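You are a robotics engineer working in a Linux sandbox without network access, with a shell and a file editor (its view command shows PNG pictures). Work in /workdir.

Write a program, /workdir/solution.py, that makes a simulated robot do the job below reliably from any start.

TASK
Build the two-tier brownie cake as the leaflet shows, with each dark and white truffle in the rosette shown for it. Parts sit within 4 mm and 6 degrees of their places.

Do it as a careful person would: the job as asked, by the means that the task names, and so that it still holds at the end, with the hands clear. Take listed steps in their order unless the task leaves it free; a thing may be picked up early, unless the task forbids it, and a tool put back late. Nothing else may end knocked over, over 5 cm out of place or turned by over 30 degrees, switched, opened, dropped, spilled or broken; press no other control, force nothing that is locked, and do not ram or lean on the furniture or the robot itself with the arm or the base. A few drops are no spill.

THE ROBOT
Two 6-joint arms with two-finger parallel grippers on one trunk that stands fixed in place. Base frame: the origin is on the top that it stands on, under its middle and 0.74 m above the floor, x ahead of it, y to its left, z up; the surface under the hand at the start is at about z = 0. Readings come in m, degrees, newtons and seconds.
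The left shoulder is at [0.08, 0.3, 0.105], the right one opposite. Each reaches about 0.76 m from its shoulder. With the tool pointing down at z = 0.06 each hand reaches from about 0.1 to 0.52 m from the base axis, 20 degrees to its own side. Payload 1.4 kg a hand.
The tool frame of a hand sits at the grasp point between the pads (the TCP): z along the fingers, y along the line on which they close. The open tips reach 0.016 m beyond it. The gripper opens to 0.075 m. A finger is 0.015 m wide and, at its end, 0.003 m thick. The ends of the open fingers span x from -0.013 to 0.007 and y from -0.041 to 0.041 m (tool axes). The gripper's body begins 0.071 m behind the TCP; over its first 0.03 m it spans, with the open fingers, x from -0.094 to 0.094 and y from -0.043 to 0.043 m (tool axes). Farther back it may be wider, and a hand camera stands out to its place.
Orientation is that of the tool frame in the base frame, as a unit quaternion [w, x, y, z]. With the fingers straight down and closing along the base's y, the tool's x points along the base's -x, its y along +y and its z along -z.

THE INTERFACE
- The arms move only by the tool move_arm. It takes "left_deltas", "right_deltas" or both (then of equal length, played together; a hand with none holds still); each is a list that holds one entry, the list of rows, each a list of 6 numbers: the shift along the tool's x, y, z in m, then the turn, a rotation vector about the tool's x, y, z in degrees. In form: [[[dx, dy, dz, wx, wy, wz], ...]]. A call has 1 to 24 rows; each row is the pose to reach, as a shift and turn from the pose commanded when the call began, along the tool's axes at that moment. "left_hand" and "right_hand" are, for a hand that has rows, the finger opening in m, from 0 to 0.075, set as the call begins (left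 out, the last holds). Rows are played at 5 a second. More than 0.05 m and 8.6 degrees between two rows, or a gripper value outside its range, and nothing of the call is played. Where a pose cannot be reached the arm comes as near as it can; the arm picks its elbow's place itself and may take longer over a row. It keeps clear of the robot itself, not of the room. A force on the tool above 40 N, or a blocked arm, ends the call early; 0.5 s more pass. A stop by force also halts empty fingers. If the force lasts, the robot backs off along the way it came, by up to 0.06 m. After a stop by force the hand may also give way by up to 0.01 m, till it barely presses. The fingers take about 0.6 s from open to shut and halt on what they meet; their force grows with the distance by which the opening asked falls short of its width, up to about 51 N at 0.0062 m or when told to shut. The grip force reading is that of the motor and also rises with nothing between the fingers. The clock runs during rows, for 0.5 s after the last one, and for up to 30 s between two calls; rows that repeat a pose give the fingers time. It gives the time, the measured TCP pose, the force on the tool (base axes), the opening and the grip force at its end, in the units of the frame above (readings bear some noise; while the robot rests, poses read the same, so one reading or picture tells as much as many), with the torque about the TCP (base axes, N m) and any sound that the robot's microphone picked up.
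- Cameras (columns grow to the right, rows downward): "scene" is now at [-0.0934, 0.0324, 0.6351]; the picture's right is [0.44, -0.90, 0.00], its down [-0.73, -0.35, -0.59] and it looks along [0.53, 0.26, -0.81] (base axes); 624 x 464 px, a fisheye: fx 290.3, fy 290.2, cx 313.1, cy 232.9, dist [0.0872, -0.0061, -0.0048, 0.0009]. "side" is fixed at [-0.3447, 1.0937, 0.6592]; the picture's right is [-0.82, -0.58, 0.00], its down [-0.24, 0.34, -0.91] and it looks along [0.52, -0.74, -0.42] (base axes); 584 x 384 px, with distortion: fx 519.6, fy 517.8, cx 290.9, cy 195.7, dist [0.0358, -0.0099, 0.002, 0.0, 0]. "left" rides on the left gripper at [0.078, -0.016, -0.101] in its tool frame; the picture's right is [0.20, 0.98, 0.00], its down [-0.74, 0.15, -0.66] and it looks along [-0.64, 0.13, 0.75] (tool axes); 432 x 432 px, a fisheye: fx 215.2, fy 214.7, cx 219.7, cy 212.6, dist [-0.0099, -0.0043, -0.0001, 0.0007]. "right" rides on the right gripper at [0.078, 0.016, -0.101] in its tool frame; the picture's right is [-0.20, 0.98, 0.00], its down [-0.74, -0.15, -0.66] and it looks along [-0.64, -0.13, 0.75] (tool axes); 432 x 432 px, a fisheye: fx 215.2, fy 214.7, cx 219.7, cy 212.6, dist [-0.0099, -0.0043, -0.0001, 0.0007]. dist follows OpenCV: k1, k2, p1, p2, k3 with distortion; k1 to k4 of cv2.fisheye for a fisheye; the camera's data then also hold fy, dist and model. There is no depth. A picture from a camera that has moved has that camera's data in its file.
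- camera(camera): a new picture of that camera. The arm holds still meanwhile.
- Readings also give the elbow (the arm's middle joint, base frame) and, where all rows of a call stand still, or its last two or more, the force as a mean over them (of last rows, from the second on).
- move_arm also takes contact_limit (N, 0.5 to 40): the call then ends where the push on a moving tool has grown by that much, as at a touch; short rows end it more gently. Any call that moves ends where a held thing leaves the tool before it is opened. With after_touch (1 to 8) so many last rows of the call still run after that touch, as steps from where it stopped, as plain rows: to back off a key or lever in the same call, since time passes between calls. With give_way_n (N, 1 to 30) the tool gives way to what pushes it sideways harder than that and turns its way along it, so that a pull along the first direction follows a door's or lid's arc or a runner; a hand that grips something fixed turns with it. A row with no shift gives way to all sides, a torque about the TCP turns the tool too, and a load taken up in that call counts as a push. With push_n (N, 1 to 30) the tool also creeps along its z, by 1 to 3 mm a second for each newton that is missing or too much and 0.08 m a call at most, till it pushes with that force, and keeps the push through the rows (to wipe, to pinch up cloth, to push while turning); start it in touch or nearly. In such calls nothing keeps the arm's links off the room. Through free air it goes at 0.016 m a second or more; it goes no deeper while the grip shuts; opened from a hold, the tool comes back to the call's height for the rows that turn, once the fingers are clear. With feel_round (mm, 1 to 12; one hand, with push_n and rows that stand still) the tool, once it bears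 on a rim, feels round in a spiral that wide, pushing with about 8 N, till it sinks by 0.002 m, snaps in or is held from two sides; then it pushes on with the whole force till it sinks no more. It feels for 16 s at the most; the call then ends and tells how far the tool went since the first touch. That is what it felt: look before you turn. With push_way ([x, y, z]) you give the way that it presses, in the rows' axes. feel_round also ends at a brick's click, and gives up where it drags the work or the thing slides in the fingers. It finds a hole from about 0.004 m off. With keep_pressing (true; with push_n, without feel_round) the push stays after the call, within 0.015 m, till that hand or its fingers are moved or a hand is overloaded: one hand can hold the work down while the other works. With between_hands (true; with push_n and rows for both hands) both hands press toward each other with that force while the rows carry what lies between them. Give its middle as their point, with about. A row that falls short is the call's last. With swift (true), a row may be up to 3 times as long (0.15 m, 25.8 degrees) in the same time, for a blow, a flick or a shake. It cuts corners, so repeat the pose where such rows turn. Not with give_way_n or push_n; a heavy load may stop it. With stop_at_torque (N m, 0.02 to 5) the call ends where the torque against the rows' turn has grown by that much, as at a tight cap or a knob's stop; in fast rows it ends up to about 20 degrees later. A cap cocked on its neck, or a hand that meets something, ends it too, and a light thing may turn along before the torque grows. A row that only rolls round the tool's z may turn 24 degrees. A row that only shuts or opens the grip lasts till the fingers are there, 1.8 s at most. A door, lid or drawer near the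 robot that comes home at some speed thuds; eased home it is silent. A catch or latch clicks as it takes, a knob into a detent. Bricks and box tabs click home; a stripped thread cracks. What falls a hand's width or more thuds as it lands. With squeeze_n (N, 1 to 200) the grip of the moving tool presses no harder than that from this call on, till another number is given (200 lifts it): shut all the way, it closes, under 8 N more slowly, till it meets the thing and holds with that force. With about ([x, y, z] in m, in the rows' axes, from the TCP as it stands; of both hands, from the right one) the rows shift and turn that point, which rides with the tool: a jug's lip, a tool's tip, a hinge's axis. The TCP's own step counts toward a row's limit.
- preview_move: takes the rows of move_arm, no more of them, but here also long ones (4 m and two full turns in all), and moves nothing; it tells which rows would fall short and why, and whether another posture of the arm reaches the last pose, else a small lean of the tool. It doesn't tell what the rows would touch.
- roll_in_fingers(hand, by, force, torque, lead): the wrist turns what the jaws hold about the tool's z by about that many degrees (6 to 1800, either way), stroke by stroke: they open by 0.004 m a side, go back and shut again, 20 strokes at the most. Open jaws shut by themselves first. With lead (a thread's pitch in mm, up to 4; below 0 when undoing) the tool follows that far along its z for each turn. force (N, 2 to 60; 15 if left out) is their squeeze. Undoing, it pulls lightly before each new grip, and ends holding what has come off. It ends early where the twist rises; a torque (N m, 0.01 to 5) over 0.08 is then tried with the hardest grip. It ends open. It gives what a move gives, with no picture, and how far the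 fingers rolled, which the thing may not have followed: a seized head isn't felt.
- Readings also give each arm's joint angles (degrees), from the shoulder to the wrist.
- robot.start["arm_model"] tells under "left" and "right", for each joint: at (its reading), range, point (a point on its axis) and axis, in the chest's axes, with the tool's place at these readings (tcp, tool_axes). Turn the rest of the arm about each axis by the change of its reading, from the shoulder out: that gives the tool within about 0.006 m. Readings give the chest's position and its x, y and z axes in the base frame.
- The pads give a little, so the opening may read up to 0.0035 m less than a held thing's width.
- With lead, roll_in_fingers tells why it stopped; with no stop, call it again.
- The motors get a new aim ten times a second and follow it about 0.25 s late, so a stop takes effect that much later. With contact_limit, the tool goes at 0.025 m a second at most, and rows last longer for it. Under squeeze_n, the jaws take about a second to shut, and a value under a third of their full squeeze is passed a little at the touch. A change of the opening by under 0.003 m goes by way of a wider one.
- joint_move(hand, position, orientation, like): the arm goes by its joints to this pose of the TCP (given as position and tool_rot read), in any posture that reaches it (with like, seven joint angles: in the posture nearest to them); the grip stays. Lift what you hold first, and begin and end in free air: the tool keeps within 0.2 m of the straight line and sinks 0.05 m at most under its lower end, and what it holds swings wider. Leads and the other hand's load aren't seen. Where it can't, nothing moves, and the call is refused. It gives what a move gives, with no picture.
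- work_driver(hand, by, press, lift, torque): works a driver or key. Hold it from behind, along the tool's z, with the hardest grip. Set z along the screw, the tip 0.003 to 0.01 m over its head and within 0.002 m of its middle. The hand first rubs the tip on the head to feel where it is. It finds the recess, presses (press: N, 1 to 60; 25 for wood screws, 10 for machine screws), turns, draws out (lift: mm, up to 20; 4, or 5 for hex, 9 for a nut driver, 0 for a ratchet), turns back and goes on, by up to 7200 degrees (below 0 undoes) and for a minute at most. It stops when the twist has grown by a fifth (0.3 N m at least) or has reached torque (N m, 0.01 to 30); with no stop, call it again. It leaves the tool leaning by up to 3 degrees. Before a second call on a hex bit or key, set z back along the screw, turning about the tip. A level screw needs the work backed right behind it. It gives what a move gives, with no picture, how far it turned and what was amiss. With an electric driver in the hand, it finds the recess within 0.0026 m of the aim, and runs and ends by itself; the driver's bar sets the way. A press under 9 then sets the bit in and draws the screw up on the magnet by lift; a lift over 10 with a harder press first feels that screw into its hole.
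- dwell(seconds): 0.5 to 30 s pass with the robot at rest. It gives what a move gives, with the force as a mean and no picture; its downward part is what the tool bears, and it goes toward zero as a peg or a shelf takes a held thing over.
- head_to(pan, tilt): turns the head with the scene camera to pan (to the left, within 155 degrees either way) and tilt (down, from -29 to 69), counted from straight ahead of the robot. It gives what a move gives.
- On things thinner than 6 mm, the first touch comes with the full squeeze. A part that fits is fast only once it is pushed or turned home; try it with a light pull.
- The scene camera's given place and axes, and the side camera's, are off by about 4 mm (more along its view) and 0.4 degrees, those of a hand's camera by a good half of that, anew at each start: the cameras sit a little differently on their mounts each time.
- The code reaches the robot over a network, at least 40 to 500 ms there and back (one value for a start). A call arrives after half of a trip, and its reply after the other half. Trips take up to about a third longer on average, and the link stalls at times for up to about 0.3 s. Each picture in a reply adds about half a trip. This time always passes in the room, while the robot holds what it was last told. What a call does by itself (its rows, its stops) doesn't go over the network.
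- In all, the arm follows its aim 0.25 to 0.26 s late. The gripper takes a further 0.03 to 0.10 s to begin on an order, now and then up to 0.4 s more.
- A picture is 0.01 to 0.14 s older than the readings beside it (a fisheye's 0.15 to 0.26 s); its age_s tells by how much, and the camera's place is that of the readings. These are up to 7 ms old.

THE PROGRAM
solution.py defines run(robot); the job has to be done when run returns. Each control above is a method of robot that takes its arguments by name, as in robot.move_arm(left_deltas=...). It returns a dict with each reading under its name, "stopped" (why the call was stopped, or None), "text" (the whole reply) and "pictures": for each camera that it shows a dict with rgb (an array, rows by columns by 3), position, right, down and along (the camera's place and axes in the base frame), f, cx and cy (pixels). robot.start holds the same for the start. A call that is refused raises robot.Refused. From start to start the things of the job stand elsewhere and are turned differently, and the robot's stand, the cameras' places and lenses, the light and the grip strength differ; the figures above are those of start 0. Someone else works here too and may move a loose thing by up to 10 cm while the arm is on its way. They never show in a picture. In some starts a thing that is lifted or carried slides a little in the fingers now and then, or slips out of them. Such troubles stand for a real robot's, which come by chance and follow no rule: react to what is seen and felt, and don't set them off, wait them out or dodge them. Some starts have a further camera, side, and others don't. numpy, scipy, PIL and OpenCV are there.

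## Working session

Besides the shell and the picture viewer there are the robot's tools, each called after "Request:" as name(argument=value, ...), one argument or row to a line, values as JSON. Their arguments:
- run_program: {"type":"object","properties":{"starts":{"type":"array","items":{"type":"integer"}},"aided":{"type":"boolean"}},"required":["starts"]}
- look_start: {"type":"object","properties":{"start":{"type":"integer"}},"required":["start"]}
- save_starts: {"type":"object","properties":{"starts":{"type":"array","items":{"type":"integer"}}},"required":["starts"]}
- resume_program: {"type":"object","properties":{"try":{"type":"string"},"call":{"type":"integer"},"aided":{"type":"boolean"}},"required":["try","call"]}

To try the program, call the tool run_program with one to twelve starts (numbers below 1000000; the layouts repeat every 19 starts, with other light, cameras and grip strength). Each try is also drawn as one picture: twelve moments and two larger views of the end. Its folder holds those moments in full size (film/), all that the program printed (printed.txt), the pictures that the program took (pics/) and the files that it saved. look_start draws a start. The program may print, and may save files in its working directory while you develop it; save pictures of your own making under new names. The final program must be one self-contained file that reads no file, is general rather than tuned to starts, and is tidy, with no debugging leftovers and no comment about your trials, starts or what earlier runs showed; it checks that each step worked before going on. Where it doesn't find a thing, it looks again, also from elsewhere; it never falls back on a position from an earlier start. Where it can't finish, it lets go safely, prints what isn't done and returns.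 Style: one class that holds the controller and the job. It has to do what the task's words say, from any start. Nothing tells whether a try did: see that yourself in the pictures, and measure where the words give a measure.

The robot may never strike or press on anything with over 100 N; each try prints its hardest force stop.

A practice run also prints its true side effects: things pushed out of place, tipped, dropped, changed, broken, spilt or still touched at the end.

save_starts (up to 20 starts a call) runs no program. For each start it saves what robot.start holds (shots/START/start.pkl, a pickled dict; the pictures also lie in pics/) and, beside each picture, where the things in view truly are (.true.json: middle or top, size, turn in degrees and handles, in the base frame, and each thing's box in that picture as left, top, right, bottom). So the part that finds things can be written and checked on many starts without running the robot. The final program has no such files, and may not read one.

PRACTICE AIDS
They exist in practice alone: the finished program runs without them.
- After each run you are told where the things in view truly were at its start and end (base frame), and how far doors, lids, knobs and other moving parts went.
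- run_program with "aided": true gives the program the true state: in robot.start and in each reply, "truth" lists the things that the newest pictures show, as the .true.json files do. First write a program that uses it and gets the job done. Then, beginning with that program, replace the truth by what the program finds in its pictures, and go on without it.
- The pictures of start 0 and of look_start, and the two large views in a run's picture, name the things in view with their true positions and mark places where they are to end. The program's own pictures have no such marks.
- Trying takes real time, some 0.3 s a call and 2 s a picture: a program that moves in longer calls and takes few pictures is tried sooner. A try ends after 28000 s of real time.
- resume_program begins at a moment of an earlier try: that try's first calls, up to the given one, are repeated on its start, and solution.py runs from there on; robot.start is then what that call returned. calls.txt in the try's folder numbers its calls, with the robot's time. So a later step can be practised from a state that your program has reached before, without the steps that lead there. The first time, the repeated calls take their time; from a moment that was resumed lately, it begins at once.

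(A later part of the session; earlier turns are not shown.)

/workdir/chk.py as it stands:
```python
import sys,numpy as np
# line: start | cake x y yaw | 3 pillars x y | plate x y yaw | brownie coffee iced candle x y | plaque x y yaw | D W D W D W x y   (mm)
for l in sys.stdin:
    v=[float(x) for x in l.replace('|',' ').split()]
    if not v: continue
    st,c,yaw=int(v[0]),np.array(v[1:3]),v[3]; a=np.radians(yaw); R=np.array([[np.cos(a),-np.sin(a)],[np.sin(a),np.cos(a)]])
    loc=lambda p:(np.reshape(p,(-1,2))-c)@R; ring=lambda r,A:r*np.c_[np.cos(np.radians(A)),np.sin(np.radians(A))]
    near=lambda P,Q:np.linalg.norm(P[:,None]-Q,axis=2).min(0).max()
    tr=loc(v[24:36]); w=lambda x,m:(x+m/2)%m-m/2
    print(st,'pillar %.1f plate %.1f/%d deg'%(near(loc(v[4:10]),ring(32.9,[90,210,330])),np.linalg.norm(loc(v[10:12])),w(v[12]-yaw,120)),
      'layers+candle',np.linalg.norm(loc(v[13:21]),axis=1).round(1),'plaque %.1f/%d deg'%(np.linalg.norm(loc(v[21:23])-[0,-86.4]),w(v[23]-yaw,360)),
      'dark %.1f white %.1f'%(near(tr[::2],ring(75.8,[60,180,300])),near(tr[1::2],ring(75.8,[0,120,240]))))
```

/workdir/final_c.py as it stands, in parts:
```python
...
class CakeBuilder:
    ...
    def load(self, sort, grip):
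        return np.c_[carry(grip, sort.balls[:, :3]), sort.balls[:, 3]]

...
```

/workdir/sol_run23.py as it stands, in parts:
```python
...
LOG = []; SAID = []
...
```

Request:
run_program(
  starts=[148,149,150,151,152,153,154,155,156,157,158,159],
)

```text
start 148: the program ran to its end; ended at 970 s after 504 calls; force stops 0; side effects: none; picture: runs/036_start148/film.png
truly, at the start (base frame, m): glazed brownie cake middle [0.276, 0.156, 0.031], turned 93.0 degrees; cake pillar middle [0.46, 0.46, 0.052], turned -90.0 degrees; cake pillar middle [0.46, 0.415, 0.052], turned -90.0 degrees; cake pillar middle [0.46, 0.37, 0.052], turned -90.0 degrees; tier plate middle [0.284, 0.372, 0.031], turned -13.0 degrees; brownie layer middle [0.345, 0.541, 0.01], turned 10.0 degrees; coffee sponge layer middle [0.158, -0.18, 0.01], turned -2.0 degrees; iced top layer middle [0.548, -0.263, 0.013], turned -162.0 degrees; pink candle middle [0.385, -0.195, 0.039], turned -90.0 degrees; chocolate plaque middle [0.385, -0.244, 0.022], turned -90.0 degrees; dark truffle middle [0.215, -0.023, 0.011], turned -132.0 degrees; white truffle middle [0.287, -0.061, 0.011], turned -115.0 degrees; dark truffle middle [0.446, -0.182, 0.011], turned -9.0 degrees; white truffle middle [0.262, -0.116, 0.011], turned -175.0 degrees; dark truffle middle [0.403, -0.076, 0.011], turned 129.0 degrees; white truffle middle [0.434, -0.022, 0.011], turned -19.0 degrees
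truly, at the end (base frame, m): glazed brownie cake middle [0.276, 0.156, 0.031], turned 93.0 degrees; cake pillar middle [0.244, 0.154, 0.064], turned 168.0 degrees; cake pillar middle [0.295, 0.128, 0.064], turned 169.0 degrees; cake pillar middle [0.292, 0.185, 0.064], turned -132.0 degrees; tier plate middle [0.277, 0.157, 0.133], turned -27.0 degrees; brownie layer middle [0.276, 0.157, 0.126], turned -64.0 degrees; coffee sponge layer middle [0.276, 0.157, 0.146], turned 88.0 degrees; iced top layer middle [0.277, 0.157, 0.169], turned -101.0 degrees; pink candle middle [0.277, 0.158, 0.199], turned -43.0 degrees; chocolate plaque middle [0.363, 0.16, 0.07], turned 93.0 degrees; dark truffle middle [0.209, 0.191, 0.063], turned -115.0 degrees; white truffle middle [0.272, 0.233, 0.063], turned -114.0 degrees; dark truffle middle [0.28, 0.08, 0.063], turned 38.0 degrees; white truffle middle [0.212, 0.114, 0.063], turned -155.0 degrees; dark truffle middle [0.341, 0.197, 0.063], turned 160.0 degrees; white truffle middle [0.344, 0.122, 0.063], turned -16.0 degrees

start 149: the program ran to its end; ended at 1029 s after 503 calls; force stops 0; side effects: none; picture: runs/036_start149/film.png
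truly, at the start (base frame, m): glazed brownie cake middle [0.299, 0.051, 0.031], turned -90.0 degrees; cake pillar middle [0.46, 0.36, 0.052], turned -90.0 degrees; cake pillar middle [0.46, 0.315, 0.052], turned -90.0 degrees; cake pillar middle [0.46, 0.27, 0.052], turned -90.0 degrees; tier plate middle [0.282, 0.318, 0.031], turned 11.0 degrees; brownie layer middle [0.229, 0.482, 0.01], turned 6.0 degrees; coffee sponge layer middle [0.532, -0.311, 0.01], turned -95.0 degrees; iced top layer middle [0.312, -0.156, 0.013], turned 73.0 degrees; pink candle middle [0.385, -0.295, 0.039], turned -90.0 degrees; chocolate plaque middle [0.385, -0.344, 0.022], turned -90.0 degrees; dark truffle middle [0.386, -0.153, 0.011], turned 76.0 degrees; white truffle middle [0.312, -0.486, 0.011], turned 81.0 degrees; dark truffle middle [0.057, -0.115, 0.011], turned 10.0 degrees; white truffle middle [0.13, -0.059, 0.011], turned 70.0 degrees; dark truffle middle [0.185, -0.275, 0.011], turned -58.0 degrees; white truffle middle [0.44, -0.123, 0.011], turned 167.0 degrees
truly, at the end (base frame, m): glazed brownie cake middle [0.299, 0.051, 0.031], turned -90.0 degrees; cake pillar middle [0.332, 0.052, 0.064], turned 164.0 degrees; cake pillar middle [0.282, 0.023, 0.064], turned -135.0 degrees; cake pillar middle [0.282, 0.08, 0.064], turned -74.0 degrees; tier plate middle [0.299, 0.051, 0.133], turned -90.0 degrees; brownie layer middle [0.299, 0.052, 0.126], turned -88.0 degrees; coffee sponge layer middle [0.299, 0.051, 0.146], turned -52.0 degrees; iced top layer middle [0.3, 0.052, 0.169], turned 103.0 degrees; pink candle middle [0.3, 0.052, 0.199], turned -32.0 degrees; chocolate plaque middle [0.212, 0.051, 0.07], turned -90.0 degrees; dark truffle middle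 [0.299, 0.127, 0.063], turned 105.0 degrees; white truffle middle [0.364, 0.089, 0.063], turned 140.0 degrees; dark truffle middle [0.364, 0.014, 0.063], turned 70.0 degrees; white truffle middle [0.298, -0.024, 0.063], turned 87.0 degrees; dark truffle middle [0.234, 0.013, 0.063], turned 76.0 degrees; white truffle middle [0.233, 0.09, 0.063], turned -164.0 degrees
The plaque did not go down; lifting it to try again.

start 150: the program ran to its end; ended at 1076 s after 548 calls; force stops 0; side effects: none; picture: runs/036_start150/film.png
truly, at the start (base frame, m): glazed brownie cake middle [0.354, 0.107, 0.031], turned 102.0 degrees; cake pillar middle [0.46, 0.46, 0.052], turned -90.0 degrees; cake pillar middle [0.46, 0.415, 0.052], turned -90.0 degrees; cake pillar middle [0.46, 0.37, 0.052], turned -90.0 degrees; tier plate middle [0.233, 0.344, 0.031], turned 35.0 degrees; brownie layer middle [0.351, 0.519, 0.01], turned 72.0 degrees; coffee sponge layer middle [0.169, -0.135, 0.01], turned 141.0 degrees; iced top layer middle [0.295, -0.115, 0.013], turned -26.0 degrees; pink candle middle [0.385, -0.195, 0.039], turned -90.0 degrees; chocolate plaque middle [0.385, -0.244, 0.022], turned -90.0 degrees; dark truffle middle [0.42, -0.088, 0.011], turned -15.0 degrees; white truffle middle [0.304, -0.282, 0.011], turned 153.0 degrees; dark truffle middle [0.46, -0.152, 0.011], turned -128.0 degrees; white truffle middle [0.501, -0.087, 0.011], turned -73.0 degrees; dark truffle middle [0.175, 0.021, 0.011], turned 152.0 degrees; white truffle middle [0.49, -0.275, 0.011], turned -129.0 degrees
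truly, at the end (base frame, m): glazed brownie cake middle [0.354, 0.107, 0.031], turned 102.0 degrees; cake pillar middle [0.321, 0.1, 0.064], turned 177.0 degrees; cake pillar middle [0.376, 0.083, 0.064], turned 178.0 degrees; cake pillar middle [0.364, 0.139, 0.064], turned -122.0 degrees; tier plate middle [0.353, 0.108, 0.133], turned -17.0 degrees; brownie layer middle [0.353, 0.108, 0.126], turned 10.0 degrees; coffee sponge layer middle [0.353, 0.108, 0.146], turned -178.0 degrees; iced top layer middle [0.353, 0.108, 0.169], turned 3.0 degrees; pink candle middle [0.353, 0.108, 0.199], turned -48.0 degrees; chocolate plaque middle [0.438, 0.127, 0.07], turned 102.0 degrees; dark truffle middle [0.369, 0.032, 0.063], turned 30.0 degrees; white truffle middle [0.297, 0.056, 0.063], turned -150.0 degrees; dark truffle middle [0.409, 0.158, 0.063], turned -94.0 degrees; white truffle middle [0.338, 0.181, 0.063], turned -83.0 degrees; dark truffle middle [0.28, 0.131, 0.063], turned 178.0 degrees; white truffle middle [0.426, 0.084, 0.063], turned -111.0 degrees
Looking again, as the dark truffle cannot be put in place as it was held.
The plaque stands 3.8 mm off the middle of its slot; sliding it there.

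start 151: the program ran to its end; ended at 915 s after 471 calls; force stops 0; side effects: none; picture: runs/036_start151/film.png
truly, at the start (base frame, m): glazed brownie cake middle [0.333, 0.049, 0.031], turned -89.0 degrees; cake pillar middle [0.46, 0.36, 0.052], turned -90.0 degrees; cake pillar middle [0.46, 0.315, 0.052], turned -90.0 degrees; cake pillar middle [0.46, 0.27, 0.052], turned -90.0 degrees; tier plate middle [0.565, 0.406, 0.031], turned 108.0 degrees; brownie layer middle [0.258, 0.238, 0.01], turned 140.0 degrees; coffee sponge layer middle [0.44, -0.144, 0.01], turned 137.0 degrees; iced top layer middle [0.563, -0.242, 0.013], turned 56.0 degrees; pink candle middle [0.385, -0.295, 0.039], turned -90.0 degrees; chocolate plaque middle [0.385, -0.344, 0.022], turned -90.0 degrees; dark truffle middle [0.295, -0.105, 0.011], turned 89.0 degrees; white truffle middle [0.249, -0.33, 0.011], turned 149.0 degrees; dark truffle middle [0.169, 0.031, 0.011], turned -4.0 degrees; white truffle middle [0.298, -0.363, 0.011], turned -61.0 degrees; dark truffle middle [0.222, -0.118, 0.011], turned 93.0 degrees; white truffle middle [0.253, -0.184, 0.011], turned 167.0 degrees
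truly, at the end (base frame, m): glazed brownie cake middle [0.333, 0.049, 0.031], turned -89.0 degrees; cake pillar middle [0.366, 0.049, 0.064], turned 168.0 degrees; cake pillar middle [0.317, 0.077, 0.064], turned -133.0 degrees; cake pillar middle [0.317, 0.019, 0.064], turned -132.0 degrees; tier plate middle [0.333, 0.049, 0.133], turned 31.0 degrees; brownie layer middle [0.333, 0.049, 0.126], turned 79.0 degrees; coffee sponge layer middle [0.333, 0.049, 0.146], turned 154.0 degrees; iced top layer middle [0.333, 0.05, 0.169], turned 98.0 degrees; pink candle middle [0.334, 0.05, 0.199], turned -46.0 degrees; chocolate plaque middle [0.246, 0.046, 0.07], turned -89.0 degrees; dark truffle middle [0.267, 0.01, 0.063], turned 52.0 degrees; white truffle middle [0.334, -0.028, 0.063], turned 165.0 degrees; dark truffle middle [0.399, 0.012, 0.063], turned 12.0 degrees; white truffle middle [0.267, 0.086, 0.063], turned 19.0 degrees; dark truffle middle [0.331, 0.124, 0.063], turned -178.0 degrees; white truffle middle [0.399, 0.088, 0.063], turned 166.0 degrees
The white truffle has slid in the fingers; allowing for that.
The white truffle has slid in the fingers; allowing for that.

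start 152: the program ran to its end; ended at 1159 s after 490 calls; force stops 0; side effects: none; picture: runs/036_start152/film.png
truly, at the start (base frame, m): glazed brownie cake middle [0.278, 0.141, 0.031], turned -98.0 degrees; cake pillar middle [0.46, 0.46, 0.052], turned -90.0 degrees; cake pillar middle [0.46, 0.415, 0.052], turned -90.0 degrees; cake pillar middle [0.46, 0.37, 0.052], turned -90.0 degrees; tier plate middle [0.352, 0.395, 0.031], turned -60.0 degrees; brownie layer middle [0.222, 0.36, 0.01], turned -162.0 degrees; coffee sponge layer middle [0.491, -0.322, 0.01], turned -63.0 degrees; iced top layer middle [0.316, -0.224, 0.013], turned -119.0 degrees; pink candle middle [0.385, -0.195, 0.039], turned -90.0 degrees; chocolate plaque middle [0.385, -0.244, 0.022], turned -90.0 degrees; dark truffle middle [0.323, -0.133, 0.011], turned 53.0 degrees; white truffle middle [0.438, -0.174, 0.011], turned 134.0 degrees; dark truffle middle [0.397, -0.024, 0.011], turned -97.0 degrees; white truffle middle [0.533, -0.089, 0.011], turned -69.0 degrees; dark truffle middle [0.255, -0.026, 0.011], turned -95.0 degrees; white truffle middle [0.108, -0.089, 0.011], turned 138.0 degrees
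truly, at the end (base frame, m): glazed brownie cake middle [0.278, 0.141, 0.031], turned -98.0 degrees; cake pillar middle [0.311, 0.136, 0.064], turned -173.0 degrees; cake pillar middle [0.266, 0.172, 0.064], turned -174.0 degrees; cake pillar middle [0.258, 0.115, 0.064], turned -143.0 degrees; tier plate middle [0.278, 0.14, 0.133], turned -98.0 degrees; brownie layer middle [0.278, 0.141, 0.126], turned 112.0 degrees; coffee sponge layer middle [0.278, 0.14, 0.146], turned 6.0 degrees; iced top layer middle [0.278, 0.14, 0.169], turned -56.0 degrees; pink candle middle [0.278, 0.14, 0.199], turned -70.0 degrees; chocolate plaque middle [0.192, 0.153, 0.07], turned -98.0 degrees; dark truffle middle [0.208, 0.112, 0.063], turned 92.0 degrees; white truffle middle [0.219, 0.188, 0.063], turned -173.0 degrees; dark truffle middle [0.289, 0.216, 0.063], turned -30.0 degrees; white truffle middle [0.349, 0.17, 0.063], turned -16.0 degrees; dark truffle middle [0.337, 0.095, 0.063], turned -75.0 degrees; white truffle middle [0.267, 0.065, 0.063], turned 175.0 degrees

start 153: the program ran to its end; ended at 977 s after 481 calls; force stops 0; side effects: none; picture: runs/036_start153/film.png
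truly, at the start (base frame, m): glazed brownie cake middle [0.319, 0.134, 0.031], turned -87.0 degrees; cake pillar middle [0.46, 0.46, 0.052], turned -90.0 degrees; cake pillar middle [0.46, 0.415, 0.052], turned -90.0 degrees; cake pillar middle [0.46, 0.37, 0.052], turned -90.0 degrees; tier plate middle [0.269, 0.354, 0.031], turned 94.0 degrees; brownie layer middle [0.269, 0.474, 0.01], turned 25.0 degrees; coffee sponge layer middle [0.5, 0.089, 0.01], turned -106.0 degrees; iced top layer middle [0.227, -0.312, 0.013], turned -119.0 degrees; pink candle middle [0.385, -0.195, 0.039], turned -90.0 degrees; chocolate plaque middle [0.385, -0.244, 0.022], turned -90.0 degrees; dark truffle middle [0.344, -0.088, 0.011], turned -60.0 degrees; white truffle middle [0.119, 0.035, 0.011], turned 129.0 degrees; dark truffle middle [0.132, -0.172, 0.011], turned -57.0 degrees; white truffle middle [0.167, -0.066, 0.011], turned 26.0 degrees; dark truffle middle [0.465, -0.318, 0.011], turned -2.0 degrees; white truffle middle [0.495, -0.02, 0.011], turned 97.0 degrees
truly, at the end (base frame, m): glazed brownie cake middle [0.319, 0.134, 0.031], turned -87.0 degrees; cake pillar middle [0.352, 0.135, 0.064], turned -178.0 degrees; cake pillar middle [0.3, 0.162, 0.064], turned -178.0 degrees; cake pillar middle [0.303, 0.104, 0.064], turned -147.0 degrees; tier plate middle [0.318, 0.134, 0.133], turned 32.0 degrees; brownie layer middle [0.318, 0.134, 0.126], turned -44.0 degrees; coffee sponge layer middle [0.318, 0.134, 0.146], turned -73.0 degrees; iced top layer middle [0.318, 0.134, 0.169], turned -30.0 degrees; pink candle middle [0.318, 0.135, 0.199], turned -45.0 degrees; chocolate plaque middle [0.231, 0.129, 0.07], turned -87.0 degrees; dark truffle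 middle [0.385, 0.099, 0.063], turned -42.0 degrees; white truffle middle [0.321, 0.059, 0.063], turned 132.0 degrees; dark truffle middle [0.315, 0.21, 0.063], turned 51.0 degrees; white truffle middle [0.382, 0.175, 0.063], turned 85.0 degrees; dark truffle middle [0.254, 0.093, 0.063], turned 16.0 degrees; white truffle middle [0.252, 0.169, 0.063], turned 133.0 degrees

start 154: the program ran to its end; ended at 988 s after 517 calls; force stops 0; side effects: none; picture: runs/036_start154/film.png
truly, at the start (base frame, m): glazed brownie cake middle [0.286, 0.344, 0.031], turned -115.0 degrees; cake pillar middle [0.46, 0.66, 0.052], turned -90.0 degrees; cake pillar middle [0.46, 0.615, 0.052], turned -90.0 degrees; cake pillar middle [0.46, 0.57, 0.052], turned -90.0 degrees; tier plate middle [0.084, 0.583, 0.031], turned 173.0 degrees; brownie layer middle [0.313, 0.76, 0.01], turned -20.0 degrees; coffee sponge layer middle [0.602, 0.067, 0.01], turned 82.0 degrees; iced top layer middle [0.249, 0.123, 0.013], turned -53.0 degrees; pink candle middle [0.385, 0.005, 0.039], turned -90.0 degrees; chocolate plaque middle [0.385, -0.044, 0.022], turned -90.0 degrees; dark truffle middle [0.507, 0.335, 0.011], turned -69.0 degrees; white truffle middle [0.314, -0.077, 0.011], turned 115.0 degrees; dark truffle middle [0.482, 0.155, 0.011], turned -109.0 degrees; white truffle middle [0.287, -0.021, 0.011], turned -3.0 degrees; dark truffle middle [0.107, 0.055, 0.011], turned 28.0 degrees; white truffle middle [0.369, 0.149, 0.011], turned 151.0 degrees
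truly, at the end (base frame, m): glazed brownie cake middle [0.286, 0.344, 0.031], turned -115.0 degrees; cake pillar middle [0.259, 0.324, 0.064], turned -99.0 degrees; cake pillar middle [0.283, 0.376, 0.064], turned -131.0 degrees; cake pillar middle [0.316, 0.33, 0.064], turned -144.0 degrees; tier plate middle [0.286, 0.343, 0.133], turned 125.0 degrees; brownie layer middle [0.286, 0.343, 0.126], turned -69.0 degrees; coffee sponge layer middle [0.286, 0.343, 0.146], turned 114.0 degrees; iced top layer middle [0.287, 0.344, 0.169], turned -4.0 degrees; pink candle middle [0.288, 0.343, 0.199], turned -38.0 degrees; chocolate plaque middle [0.207, 0.38, 0.07], turned -115.0 degrees; dark truffle middle [0.21, 0.337, 0.063], turned -97.0 degrees; white truffle middle [0.243, 0.406, 0.063], turned -150.0 degrees; dark truffle middle [0.318, 0.413, 0.063], turned -57.0 degrees; white truffle middle [0.362, 0.35, 0.063], turned 65.0 degrees; dark truffle middle [0.33, 0.281, 0.063], turned 48.0 degrees; white truffle middle [0.255, 0.275, 0.063], turned 137.0 degrees

start 155: the program ran to its end; ended at 1162 s after 544 calls; force stops 0; side effects: none; picture: runs/036_start155/film.png
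truly, at the start (base frame, m): glazed brownie cake middle [0.343, 0.054, 0.031], turned -90.0 degrees; cake pillar middle [0.46, 0.36, 0.052], turned -90.0 degrees; cake pillar middle [0.46, 0.315, 0.052], turned -90.0 degrees; cake pillar middle [0.46, 0.27, 0.052], turned -90.0 degrees; tier plate middle [0.243, 0.294, 0.031], turned -145.0 degrees; brownie layer middle [0.627, 0.328, 0.01], turned 7.0 degrees; coffee sponge layer middle [0.553, -0.314, 0.01], turned -5.0 degrees; iced top layer middle [0.443, -0.149, 0.013], turned 117.0 degrees; pink candle middle [0.385, -0.295, 0.039], turned -90.0 degrees; chocolate plaque middle [0.385, -0.344, 0.022], turned -90.0 degrees; dark truffle middle [0.507, 0.066, 0.011], turned -177.0 degrees; white truffle middle [0.176, -0.249, 0.011], turned 91.0 degrees; dark truffle middle [0.298, -0.341, 0.011], turned -20.0 degrees; white truffle middle [0.432, -0.247, 0.011], turned 96.0 degrees; dark truffle middle [0.255, -0.38, 0.011], turned 0.0 degrees; white truffle middle [0.189, -0.127, 0.011], turned -83.0 degrees
truly, at the end (base frame, m): glazed brownie cake middle [0.343, 0.054, 0.031], turned -90.0 degrees; cake pillar middle [0.376, 0.055, 0.064], turned 166.0 degrees; cake pillar middle [0.327, 0.025, 0.064], turned -134.0 degrees; cake pillar middle [0.326, 0.083, 0.064], turned -59.0 degrees; tier plate middle [0.343, 0.054, 0.133], turned 151.0 degrees; brownie layer middle [0.342, 0.055, 0.126], turned -38.0 degrees; coffee sponge layer middle [0.342, 0.054, 0.146], turned 41.0 degrees; iced top layer middle [0.343, 0.054, 0.169], turned 149.0 degrees; pink candle middle [0.343, 0.054, 0.199], turned -41.0 degrees; chocolate plaque middle [0.256, 0.054, 0.07], turned -89.0 degrees; dark truffle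 middle [0.341, 0.13, 0.063], turned -117.0 degrees; white truffle middle [0.277, 0.091, 0.063], turned -136.0 degrees; dark truffle middle [0.409, 0.016, 0.063], turned 56.0 degrees; white truffle middle [0.409, 0.093, 0.063], turned 112.0 degrees; dark truffle middle [0.277, 0.016, 0.063], turned 46.0 degrees; white truffle middle [0.342, -0.021, 0.063], turned -158.0 degrees
Looking again, as the right arm stopped: stopped in row 6 (right hand): the held thing left the tool; the commanded pose is now the measured one.
Looking again, as the right arm stopped: stopped in row 14 (right hand): the held thing left the tool; the commanded pose is now the measured one.

start 156: the program ran to its end; ended at 953 s after 476 calls; force stops 0; side effects: none; picture: runs/036_start156/film.png
truly, at the start (base frame, m): glazed brownie cake middle [0.319, 0.147, 0.031], turned -93.0 degrees; cake pillar middle [0.46, 0.46, 0.052], turned -90.0 degrees; cake pillar middle [0.46, 0.415, 0.052], turned -90.0 degrees; cake pillar middle [0.46, 0.37, 0.052], turned -90.0 degrees; tier plate middle [0.342, 0.45, 0.031], turned -178.0 degrees; brownie layer middle [0.148, 0.52, 0.01], turned 149.0 degrees; coffee sponge layer middle [0.273, -0.33, 0.01], turned -164.0 degrees; iced top layer middle [0.395, -0.07, 0.013], turned 164.0 degrees; pink candle middle [0.385, -0.195, 0.039], turned -90.0 degrees; chocolate plaque middle [0.385, -0.244, 0.022], turned -90.0 degrees; dark truffle middle [0.145, 0.109, 0.011], turned 144.0 degrees; white truffle middle [0.117, -0.016, 0.011], turned 24.0 degrees; dark truffle middle [0.224, -0.096, 0.011], turned -129.0 degrees; white truffle middle [0.201, -0.222, 0.011], turned 25.0 degrees; dark truffle middle [0.508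, -0.013, 0.011], turned 89.0 degrees; white truffle middle [0.282, -0.112, 0.011], turned -59.0 degrees
truly, at the end (base frame, m): glazed brownie cake middle [0.319, 0.147, 0.031], turned -93.0 degrees; cake pillar middle [0.353, 0.146, 0.064], turned 175.0 degrees; cake pillar middle [0.304, 0.176, 0.064], turned 177.0 degrees; cake pillar middle [0.302, 0.119, 0.064], turned -137.0 degrees; tier plate middle [0.319, 0.147, 0.133], turned 147.0 degrees; brownie layer middle [0.319, 0.147, 0.126], turned 57.0 degrees; coffee sponge layer middle [0.32, 0.146, 0.146], turned -153.0 degrees; iced top layer middle [0.32, 0.147, 0.169], turned 178.0 degrees; pink candle middle [0.321, 0.147, 0.199], turned -48.0 degrees; chocolate plaque middle [0.232, 0.15, 0.07], turned -92.0 degrees; dark truffle middle [0.382, 0.107, 0.063], turned 172.0 degrees; white truffle middle [0.315, 0.072, 0.063], turned 21.0 degrees; dark truffle middle [0.321, 0.223, 0.063], turned -54.0 degrees; white truffle middle [0.256, 0.189, 0.063], turned -8.0 degrees; dark truffle middle [0.252, 0.113, 0.063], turned 131.0 degrees; white truffle middle [0.386, 0.182, 0.063], turned 14.0 degrees

start 157: the program ran to its end; ended at 1136 s after 516 calls; force stops 0; side effects: none; picture: runs/036_start157/film.png
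truly, at the start (base frame, m): glazed brownie cake middle [0.31, 0.2, 0.031], turned -176.0 degrees; cake pillar middle [0.46, 0.56, 0.052], turned -90.0 degrees; cake pillar middle [0.46, 0.515, 0.052], turned -90.0 degrees; cake pillar middle [0.46, 0.47, 0.052], turned -90.0 degrees; tier plate middle [0.145, 0.435, 0.031], turned -154.0 degrees; brownie layer middle [0.599, 0.577, 0.01], turned 6.0 degrees; coffee sponge layer middle [0.569, -0.04, 0.01], turned 76.0 degrees; iced top layer middle [0.534, -0.17, 0.013], turned 37.0 degrees; pink candle middle [0.385, -0.095, 0.039], turned -90.0 degrees; chocolate plaque middle [0.385, -0.144, 0.022], turned -90.0 degrees; dark truffle middle [0.479, 0.087, 0.011], turned -22.0 degrees; white truffle middle [0.12, -0.041, 0.011], turned 27.0 degrees; dark truffle middle [0.304, -0.054, 0.011], turned -111.0 degrees; white truffle middle [0.106, 0.007, 0.011], turned -119.0 degrees; dark truffle middle [0.456, -0.065, 0.011], turned 38.0 degrees; white truffle middle [0.488, 0.241, 0.011], turned -150.0 degrees
truly, at the end (base frame, m): glazed brownie cake middle [0.31, 0.2, 0.031], turned -176.0 degrees; cake pillar middle [0.28, 0.215, 0.064], turned -144.0 degrees; cake pillar middle [0.337, 0.219, 0.064], turned -163.0 degrees; cake pillar middle [0.312, 0.167, 0.064], turned -175.0 degrees; tier plate middle [0.31, 0.2, 0.133], turned -176.0 degrees; brownie layer middle [0.309, 0.2, 0.126], turned -51.0 degrees; coffee sponge layer middle [0.31, 0.2, 0.146], turned 80.0 degrees; iced top layer middle [0.31, 0.201, 0.169], turned 95.0 degrees; pink candle middle [0.311, 0.201, 0.199], turned -71.0 degrees; chocolate plaque middle [0.304, 0.288, 0.07], turned -176.0 degrees; dark truffle middle [0.385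, 0.206, 0.063], turned -2.0 degrees; white truffle middle [0.234, 0.195, 0.063], turned -1.0 degrees; dark truffle middle [0.277, 0.132, 0.063], turned -122.0 degrees; white truffle middle [0.342, 0.268, 0.063], turned -7.0 degrees; dark truffle middle [0.268, 0.263, 0.063], turned 86.0 degrees; white truffle middle [0.352, 0.137, 0.063], turned -160.0 degrees
Looking again, as the white truffle is not where it was.
The plaque stands 1.9 mm off the middle of its slot; sliding it there.

start 158: the program ran to its end; ended at 993 s after 489 calls; force stops 0; side effects: none; picture: runs/036_start158/film.png
truly, at the start (base frame, m): glazed brownie cake middle [0.252, 0.06, 0.031], turned -95.0 degrees; cake pillar middle [0.36, 0.36, 0.052], turned -90.0 degrees; cake pillar middle [0.36, 0.315, 0.052], turned -90.0 degrees; cake pillar middle [0.36, 0.27, 0.052], turned -90.0 degrees; tier plate middle [0.215, 0.266, 0.031], turned 87.0 degrees; brownie layer middle [0.455, 0.372, 0.01], turned 163.0 degrees; coffee sponge layer middle [0.51, -0.272, 0.01], turned 52.0 degrees; iced top layer middle [0.383, -0.347, 0.013], turned 58.0 degrees; pink candle middle [0.285, -0.295, 0.039], turned -90.0 degrees; chocolate plaque middle [0.285, -0.344, 0.022], turned -90.0 degrees; dark truffle middle [0.063, -0.051, 0.011], turned 21.0 degrees; white truffle middle [0.237, -0.184, 0.011], turned -96.0 degrees; dark truffle middle [0.042, 0.135, 0.011], turned 69.0 degrees; white truffle middle [0.34, -0.267, 0.011], turned 4.0 degrees; dark truffle middle [0.313, -0.102, 0.011], turned 63.0 degrees; white truffle middle [0.336, -0.201, 0.011], turned 19.0 degrees
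truly, at the end (base frame, m): glazed brownie cake middle [0.252, 0.06, 0.031], turned -95.0 degrees; cake pillar middle [0.238, 0.09, 0.064], turned 176.0 degrees; cake pillar middle [0.233, 0.033, 0.064], turned -155.0 degrees; cake pillar middle [0.285, 0.058, 0.064], turned -80.0 degrees; tier plate middle [0.251, 0.061, 0.133], turned 25.0 degrees; brownie layer middle [0.251, 0.062, 0.126], turned 113.0 degrees; coffee sponge layer middle [0.25, 0.061, 0.146], turned 108.0 degrees; iced top layer middle [0.252, 0.062, 0.169], turned 130.0 degrees; pink candle middle [0.252, 0.063, 0.199], turned -6.0 degrees; chocolate plaque middle [0.165, 0.068, 0.07], turned -95.0 degrees; dark truffle middle [0.183, 0.029, 0.063], turned -37.0 degrees; white truffle middle [0.189, 0.104, 0.063], turned -82.0 degrees; dark truffle middle [0.313, 0.017, 0.063], turned 170.0 degrees; white truffle middle [0.246, -0.016, 0.063], turned 102.0 degrees; dark truffle middle [0.257, 0.136, 0.063], turned 72.0 degrees; white truffle middle [0.32, 0.092, 0.063], turned 82.0 degrees
Looking again, as the white truffle is not where it was.
Looking again, as the left arm stopped: row 4 (row 4: the arm would meet the robot's body; short by 0.006 m and 0.0 degrees).
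Looking again, as no clear way for the right arm.

start 159: the program ran to its end; ended at 1031 s after 543 calls; force stops 0; side effects: none; picture: runs/036_start159/film.png
truly, at the start (base frame, m): glazed brownie cake middle [0.323, 0.192, 0.031], turned -88.0 degrees; cake pillar middle [0.46, 0.56, 0.052], turned -90.0 degrees; cake pillar middle [0.46, 0.515, 0.052], turned -90.0 degrees; cake pillar middle [0.46, 0.47, 0.052], turned -90.0 degrees; tier plate middle [0.34, 0.481, 0.031], turned 12.0 degrees; brownie layer middle [0.369, 0.63, 0.01], turned 156.0 degrees; coffee sponge layer middle [0.183, -0.144, 0.01], turned -89.0 degrees; iced top layer middle [0.505, 0.234, 0.013], turned 142.0 degrees; pink candle middle [0.385, -0.095, 0.039], turned -90.0 degrees; chocolate plaque middle [0.385, -0.144, 0.022], turned -90.0 degrees; dark truffle middle [0.266, 0.022, 0.011], turned 72.0 degrees; white truffle middle [0.335, 0.015, 0.011], turned 111.0 degrees; dark truffle middle [0.257, -0.151, 0.011], turned 45.0 degrees; white truffle middle [0.435, 0.026, 0.011], turned -28.0 degrees; dark truffle middle [0.481, -0.126, 0.011], turned 140.0 degrees; white truffle middle [0.524, 0.39, 0.011], turned 168.0 degrees
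truly, at the end (base frame, m): glazed brownie cake middle [0.323, 0.192, 0.031], turned -88.0 degrees; cake pillar middle [0.308, 0.162, 0.064], turned -121.0 degrees; cake pillar middle [0.306, 0.22, 0.064], turned -163.0 degrees; cake pillar middle [0.356, 0.193, 0.064], turned -162.0 degrees; tier plate middle [0.324, 0.192, 0.133], turned -89.0 degrees; brownie layer middle [0.323, 0.192, 0.126], turned 81.0 degrees; coffee sponge layer middle [0.323, 0.192, 0.146], turned -73.0 degrees; iced top layer middle [0.324, 0.192, 0.169], turned 144.0 degrees; pink candle middle [0.325, 0.192, 0.199], turned -74.0 degrees; chocolate plaque middle [0.236, 0.189, 0.07], turned -88.0 degrees; dark truffle middle [0.389, 0.156, 0.063], turned 83.0 degrees; white truffle middle [0.325, 0.115, 0.063], turned 127.0 degrees; dark truffle middle [0.32, 0.267, 0.063], turned 154.0 degrees; white truffle middle [0.256, 0.227, 0.063], turned 4.0 degrees; dark truffle middle [0.258, 0.151, 0.063], turned 157.0 degrees; white truffle middle [0.387, 0.231, 0.063], turned 156.0 degrees
Looking again, as the white truffle is not where it was.
The plaque stands 2.0 mm off the middle of its slot; sliding it there.
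Looking again, as the left arm stopped: stopped in row 6 (left hand): the held thing left the tool; the commanded pose is now the measured one.
```

```bash
cd /workdir && cmp solution.py final_c.py && echo same && python chk.py <<'E'
148 276 156 93 | 244 154 295 128 292 185 | 277 157 -27 | 276 157 276 157 277 157 277 158 | 363 160 93 | 209 191 272 233 280 80 212 114 341 197 344 122
149 299 51 -90 | 332 52 282 23 282 80 | 299 51 -90 | 299 52 299 51 300 52 300 52 | 212 51 -90 | 299 127 364 89 364 14 298 -24 234 13 233 90
150 354 107 102 | 321 100 376 83 364 139 | 353 108 -17 | 353 108 353 108 353 108 353 108 | 438 127 102 | 369 32 297 56 409 158 338 181 280 131 426 84
151 333 49 -89 | 366 49 317 77 317 19 | 333 49 31 | 333 49 333 49 333 50 334 50 | 246 46 -89 | 267 10 334 -28 399 12 267 86 331 124 399 88
152 278 141 -98 | 311 136 266 172 258 115 | 278 140 -98 | 278 141 278 140 278 140 278 140 | 192 153 -98 | 208 112 219 188 289 216 349 170 337 95 267 65
153 319 134 -87 | 352 135 300 162 303 104 | 318 134 32 | 318 134 318 134 318 134 318 135 | 231 129 -87 | 385 99 321 59 315 210 382 175 254 93 252 169
154 286 344 -115 | 259 324 283 376 316 330 | 286 343 125 | 286 343 286 343 287 344 288 343 | 207 380 -115 | 210 337 243 406 318 413 362 350 330 281 255 275
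155 343 54 -90 | 376 55 327 25 326 83 | 343 54 151 | 342 55 342 54 343 54 343 54 | 256 54 -89 | 341 130 277 91 409 16 409 93 277 16 342 -21
156 319 147 -93 | 353 146 304 176 302 119 | 319 147 147 | 319 147 320 146 320 147 321 147 | 232 150 -92 | 382 107 315 72 321 223 256 189 252 113 386 182
157 310 200 -176 | 280 215 337 219 312 167 | 310 200 -176 | 309 200 310 200 310 201 311 201 | 304 288 -176 | 385 206 234 195 277 132 342 268 268 263 352 137
158 252 60 -95 | 238 90 233 33 285 58 | 251 61 25 | 251 62 250 61 252 62 252 63 | 165 68 -95 | 183 29 189 104 313 17 246 -16 257 136 320 92
159 323 192 -88 | 308 162 306 220 356 193 | 324 192 -89 | 323 192 323 192 324 192 325 192 | 236 189 -88 | 389 156 325 115 320 267 256 227 258 151 387 231
E
ls runs/036_start155 runs/036_start155/film; for s in 155 158 159; do echo == $s; grep -n -i "left the tool\|robot's body\|thud" runs/036_start$s/calls.txt | cut -c1-260; done; head -5 runs/036_start155/calls.txt | cut -c1-200
```

```text
same
148 pillar 1.2 plate 1.4/0 deg layers+candle [1.  1.  1.4 2.2] plaque 0.9/0 deg dark 1.5 white 1.3
149 pillar 1.0 plate 0.0/0 deg layers+candle [1.  0.  1.4 1.4] plaque 0.6/0 deg dark 1.1 white 1.3
150 pillar 0.8 plate 1.4/1 deg layers+candle [1.4 1.4 1.4 1.4] plaque 2.1/0 deg dark 2.0 white 0.7
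151 pillar 1.2 plate 0.0/0 deg layers+candle [0.  0.  1.  1.4] plaque 1.6/0 deg dark 1.0 white 1.3
152 pillar 0.6 plate 1.0/0 deg layers+candle [0. 1. 1. 1.] plaque 0.4/0 deg dark 1.0 white 1.0
153 pillar 1.3 plate 1.0/-1 deg layers+candle [1.  1.  1.  1.4] plaque 1.8/0 deg dark 1.6 white 2.1
154 pillar 1.1 plate 1.0/0 deg layers+candle [1.  1.  1.  2.2] plaque 0.9/0 deg dark 1.0 white 1.1
155 pillar 1.0 plate 0.0/1 deg layers+candle [1.4 1.  0.  0. ] plaque 0.6/1 deg dark 2.0 white 1.3
156 pillar 1.4 plate 0.0/0 deg layers+candle [0.  1.4 1.  2. ] plaque 1.7/1 deg dark 2.0 white 0.9
157 pillar 0.7 plate 0.0/0 deg layers+candle [1.  0.  1.  1.4] plaque 1.8/0 deg dark 0.9 white 1.2
158 pillar 0.9 plate 1.4/0 deg layers+candle [2.2 2.2 2.  3. ] plaque 1.0/0 deg dark 1.7 white 1.0
159 pillar 1.1 plate 1.0/-1 deg layers+candle [0. 0. 1. 2.] plaque 0.7/0 deg dark 1.1 white 1.4
runs/036_start155:
calls.txt
film
film.png
pics
printed.txt
solution.py

runs/036_start155/film:
00_0s.png
01_42s.png
02_80s.png
03_121s.png
04_189s.png
05_274s.png
06_424s.png
07_553s.png
08_686s.png
09_848s.png
10_948s.png
11_1162s.png
== 155
== 158
== 159
1 1.4 s head_to
2 2.4 s joint_move
3 3.5 s move_arm
4 4.5 s joint_move
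5 5.7 s move_arm
```

View /workdir/runs/036_start155/film.png

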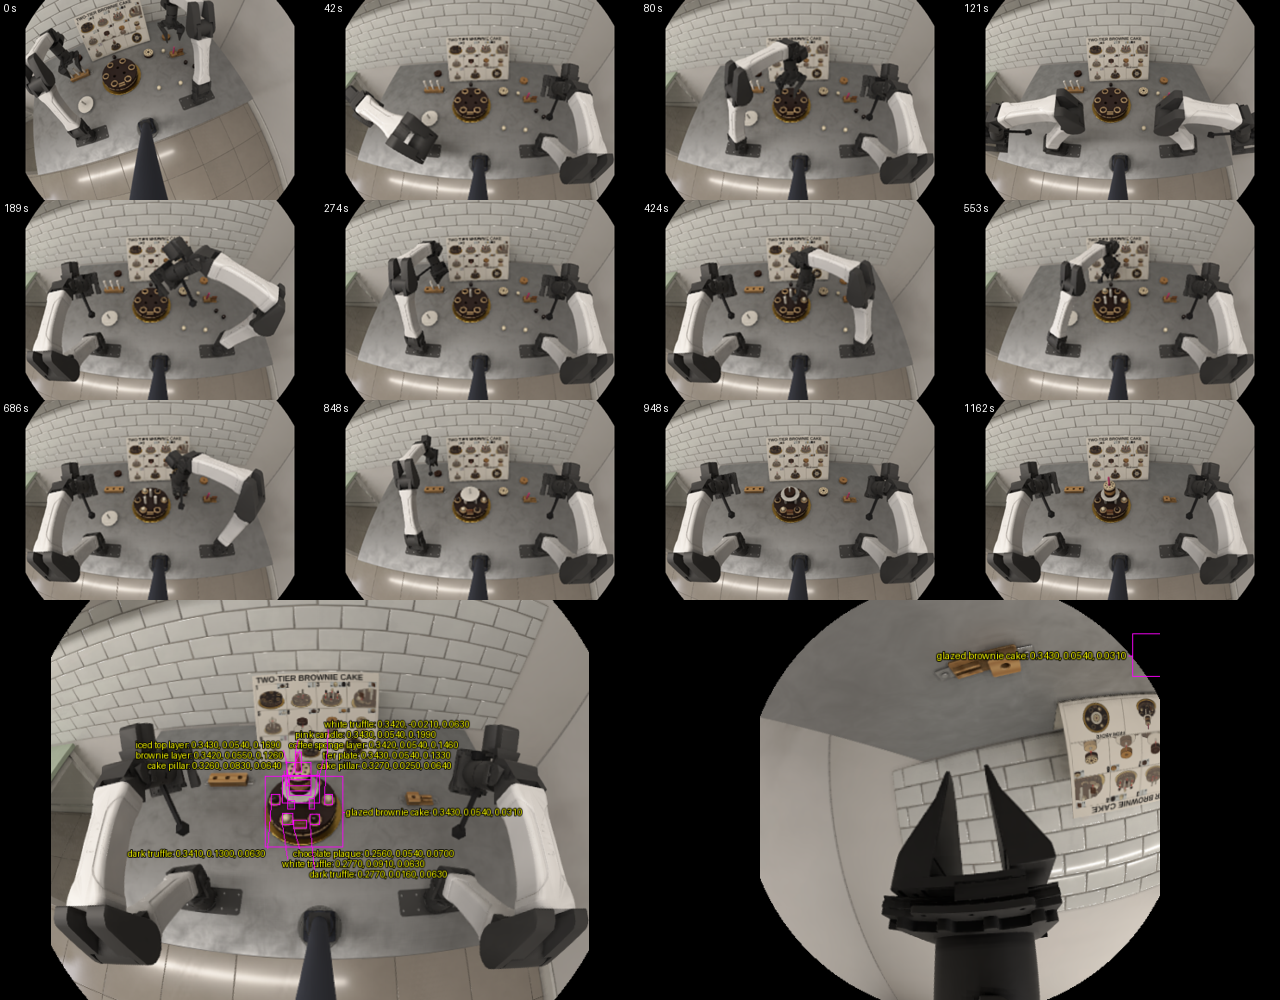

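```bash
cd /workdir && ls runs/036_start155/pics | grep png | tail -45 | tr '\n' ' '; echo; ls runs/036_start159/pics | grep png | tail -40 | tr '\n' ' '; cat > t80.py <<'E'
import cv2,glob,numpy as np,sys
run=int(sys.argv[1]); ims=[]
for d in sorted(glob.glob('runs/%03d_start*'%run)):
    fs=[f for f in sorted(glob.glob(d+'/pics/*.png')) if 'left' in f or 'right' in f]
    im=cv2.imread(fs[-1])[::-1,::-1][70:370,66:366].copy(); cv2.putText(im,d[-3:],(4,16),0,.55,(0,255,255),2); ims.append(im)
while len(ims)%4: ims.append(ims[0]*0)
cv2.imwrite('v/ends.png',np.vstack([np.hstack(ims[i:i+4]) for i in range(0,len(ims),4)]))
E
python t80.py 36
```

```text
358_right.png 360_right.png 369_right.png 372_right.png 374_right.png 383_right.png 385_right.png 394_right.png 399_right.png 401_right.png 405_left.png 407_left.png 415_left.png 418_right.png 422_left.png 424_left.png 432_left.png 437_left.png 439_left.png 447_left.png 449_left.png 465_left.png 470_right.png 472_right.png 485_right.png 489_scene.png 493_right.png 495_right.png 509_right.png 512_scene.png 516_right.png 518_right.png 525_right.png 527_right.png 538_right.png 543_right.png 545_right.png 553_right.png 555_right.png 566_right.png 569_right.png 571_right.png 580_right.png 582_right.png 597_right.png 
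385_right.png 392_left.png 394_left.png 396_left.png 406_left.png 411_left.png 413_left.png 416_left.png 418_left.png 426_left.png 430_right.png 434_left.png 437_right.png 441_left.png 443_left.png 458_left.png 462_left.png 464_left.png 473_left.png 475_left.png 490_left.png 494_left.png 496_left.png 509_left.png 513_scene.png 517_left.png 519_left.png 527_left.png 529_left.png 542_left.png 545_left.png 547_left.png 555_left.png 557_left.png 566_left.png 570_left.png 572_left.png 582_left.png 584_left.png 594_left.png 
```

View /workdir/v/ends.png

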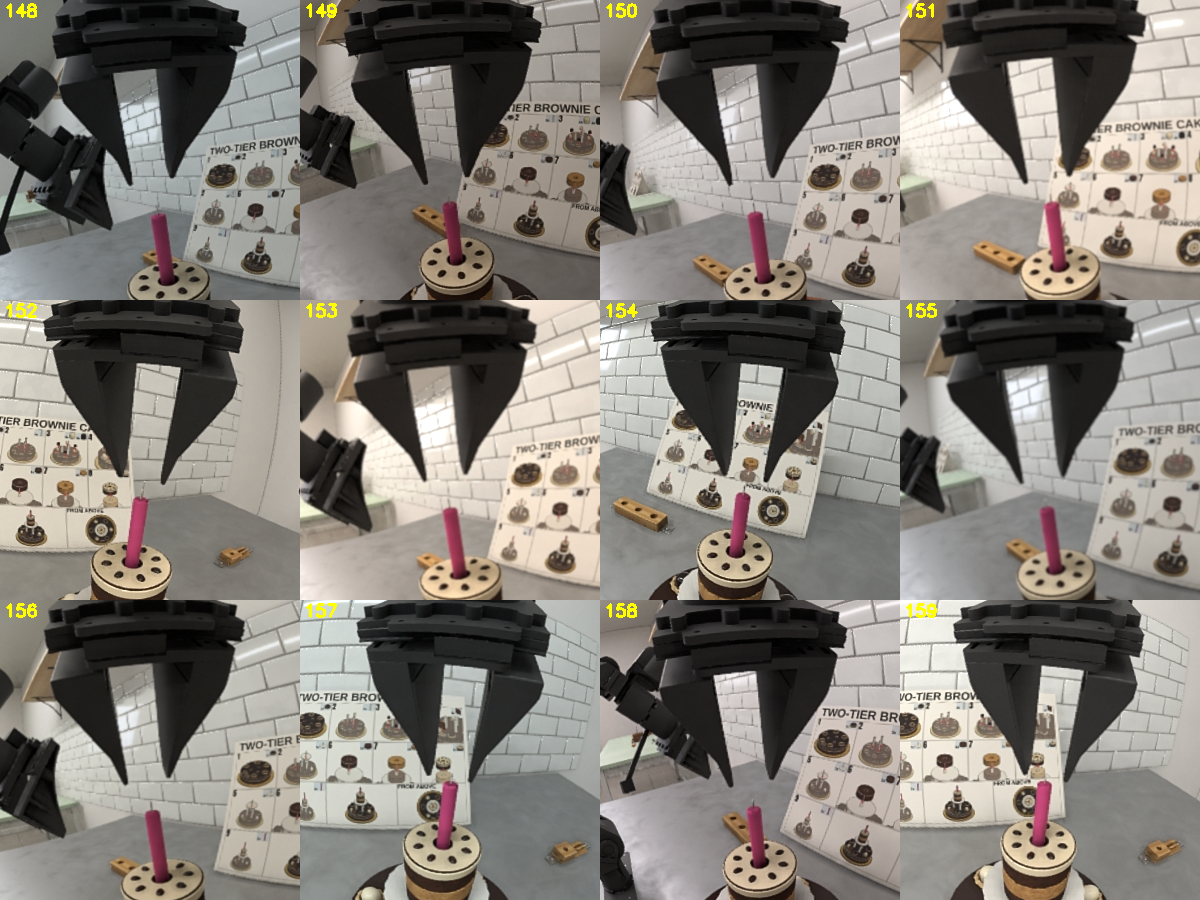

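```bash
cd /workdir && python - <<'E'
import cv2,numpy as np
fs=['155/pics/472_right','155/pics/485_right','155/pics/495_right','155/pics/509_right','159/pics/496_left','159/pics/509_left']
ims=[]
for f in fs:
    im=cv2.resize(cv2.imread('runs/036_start%s.png'%f)[::-1,::-1],(300,300),interpolation=cv2.INTER_AREA); cv2.putText(im,f.replace('/pics/',' '),(4,16),0,.5,(0,255,255),1); ims.append(im)
cv2.imwrite('v/slips.png',np.vstack([np.hstack(ims[:3]),np.hstack(ims[3:])]))
E
cat runs/036_start158/printed.txt; ls runs/036_start158/pics | grep scene | grep png | tr '\n' ' '
```

```text
Looking again, as the white truffle is not where it was.
Looking again, as the left arm stopped: row 4 (row 4: the arm would meet the robot's body; short by 0.006 m and 0.0 degrees).
Looking again, as no clear way for the right arm.
000_scene.png 012_scene.png 175_scene.png 325_scene.png 345_scene.png 
```

View /workdir/v/slips.png

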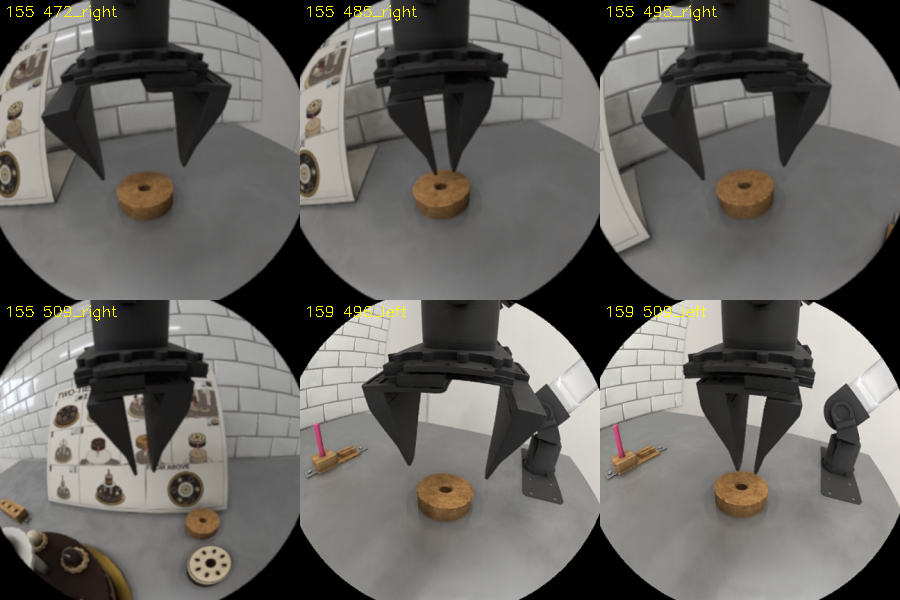

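```bash
cd /workdir && cat > t81.py <<'E'
import glob,pickle,numpy as np,re
from multiprocessing import Pool
def one(f):
    try: LOG=pickle.load(open(f,'rb'))
    except Exception: return []
    calls=[d for k,d in LOG if k=='call']; out=[]
    for s,name in enumerate(('left','right')):
        prev=None
        for i,c in enumerate(calls):
            h=c['arms'][s]['held']
            if h and not prev and 'layer' in h:
                j=i
                while j<len(calls) and calls[j]['arms'][s]['held']: j+=1
                rs=[x['reply'] for x in calls[i:j] if name+'_grip_width' in x['reply']]
                w=[r[name+'_grip_width']*1e3 for r in rs]; g=c['arms'][s]['grip']; T=calls[i-1]['arms'][s]['tool']
                lost=any('left the tool' in str(r.get('stopped')) for r in rs) or min(w)<50
                out.append((f.split('/')[1],h[:6],w[0],rs[0][name+'_grip_force'],np.degrees(np.arccos(-T[2,2])),T[2,3]*1e3,lost))
            prev=h
    return out
fs=[f for f in sorted(glob.glob('runs/*/log.pkl')) if int(f[5:8])>=15]
with Pool(4) as p: R=sum(p.map(one,fs),[])
print(len(fs),len(R))
for k in ('browni','coffee','iced t'):
    A=np.array([r[2:6] for r in R if r[1]==k and not r[6]])
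    print(k,len(A),'width,force,pitch,z percentiles 5/25/50/75/95\n',np.percentile(A,[5,25,50,75,95],axis=0).T.round(1))
for r in R:
    if r[6]: print(r[:2],np.round(r[2:6],1))
E
timeout 500 python t81.py
```

```text
74 163
browni 48 width,force,pitch,z percentiles 5/25/50/75/95
 [[56.9 57.8 58.1 58.3 58.6]
 [ 6.4  7.8  9.6 11.9 13.2]
 [16.  23.9 24.  24.2 40.1]
 [21.  21.8 22.  22.8 23.5]]
coffee 50 width,force,pitch,z percentiles 5/25/50/75/95
 [[56.7 57.  57.6 58.  58.6]
 [ 7.3  9.8 11.6 12.6 13.6]
 [23.9 24.  24.2 32.3 48. ]
 [19.5 21.1 22.  22.7 23.2]]
iced t 56 width,force,pitch,z percentiles 5/25/50/75/95
 [[56.9 57.7 58.4 58.6 58.8]
 [ 7.1 10.  10.8 12.1 13.3]
 [ 8.1 23.8 24.1 26.6 42.2]
 [20.3 21.6 22.1 22.9 23.6]]
('017_start57', 'coffee') [58.5  8.8 32.7 23. ]
('021_start102', 'coffee') [57.  13.2 24.2 23. ]
('021_start102', 'coffee') [56.8 12.4 24.3 22.9]
('026_start106', 'iced t') [58.9 11.8 24.  21.8]
('026_start111', 'iced t') [57.3 11.8 24.1 22.5]
('027_start106', 'browni') [58.1 13.3 16.2 22.7]
('027_start111', 'browni') [58.   7.2 23.8 22.5]
('035_start137', 'coffee') [58.8  8.6 39.9 21. ]
('035_start137', 'coffee') [58.8  8.2 39.9 20.7]
```

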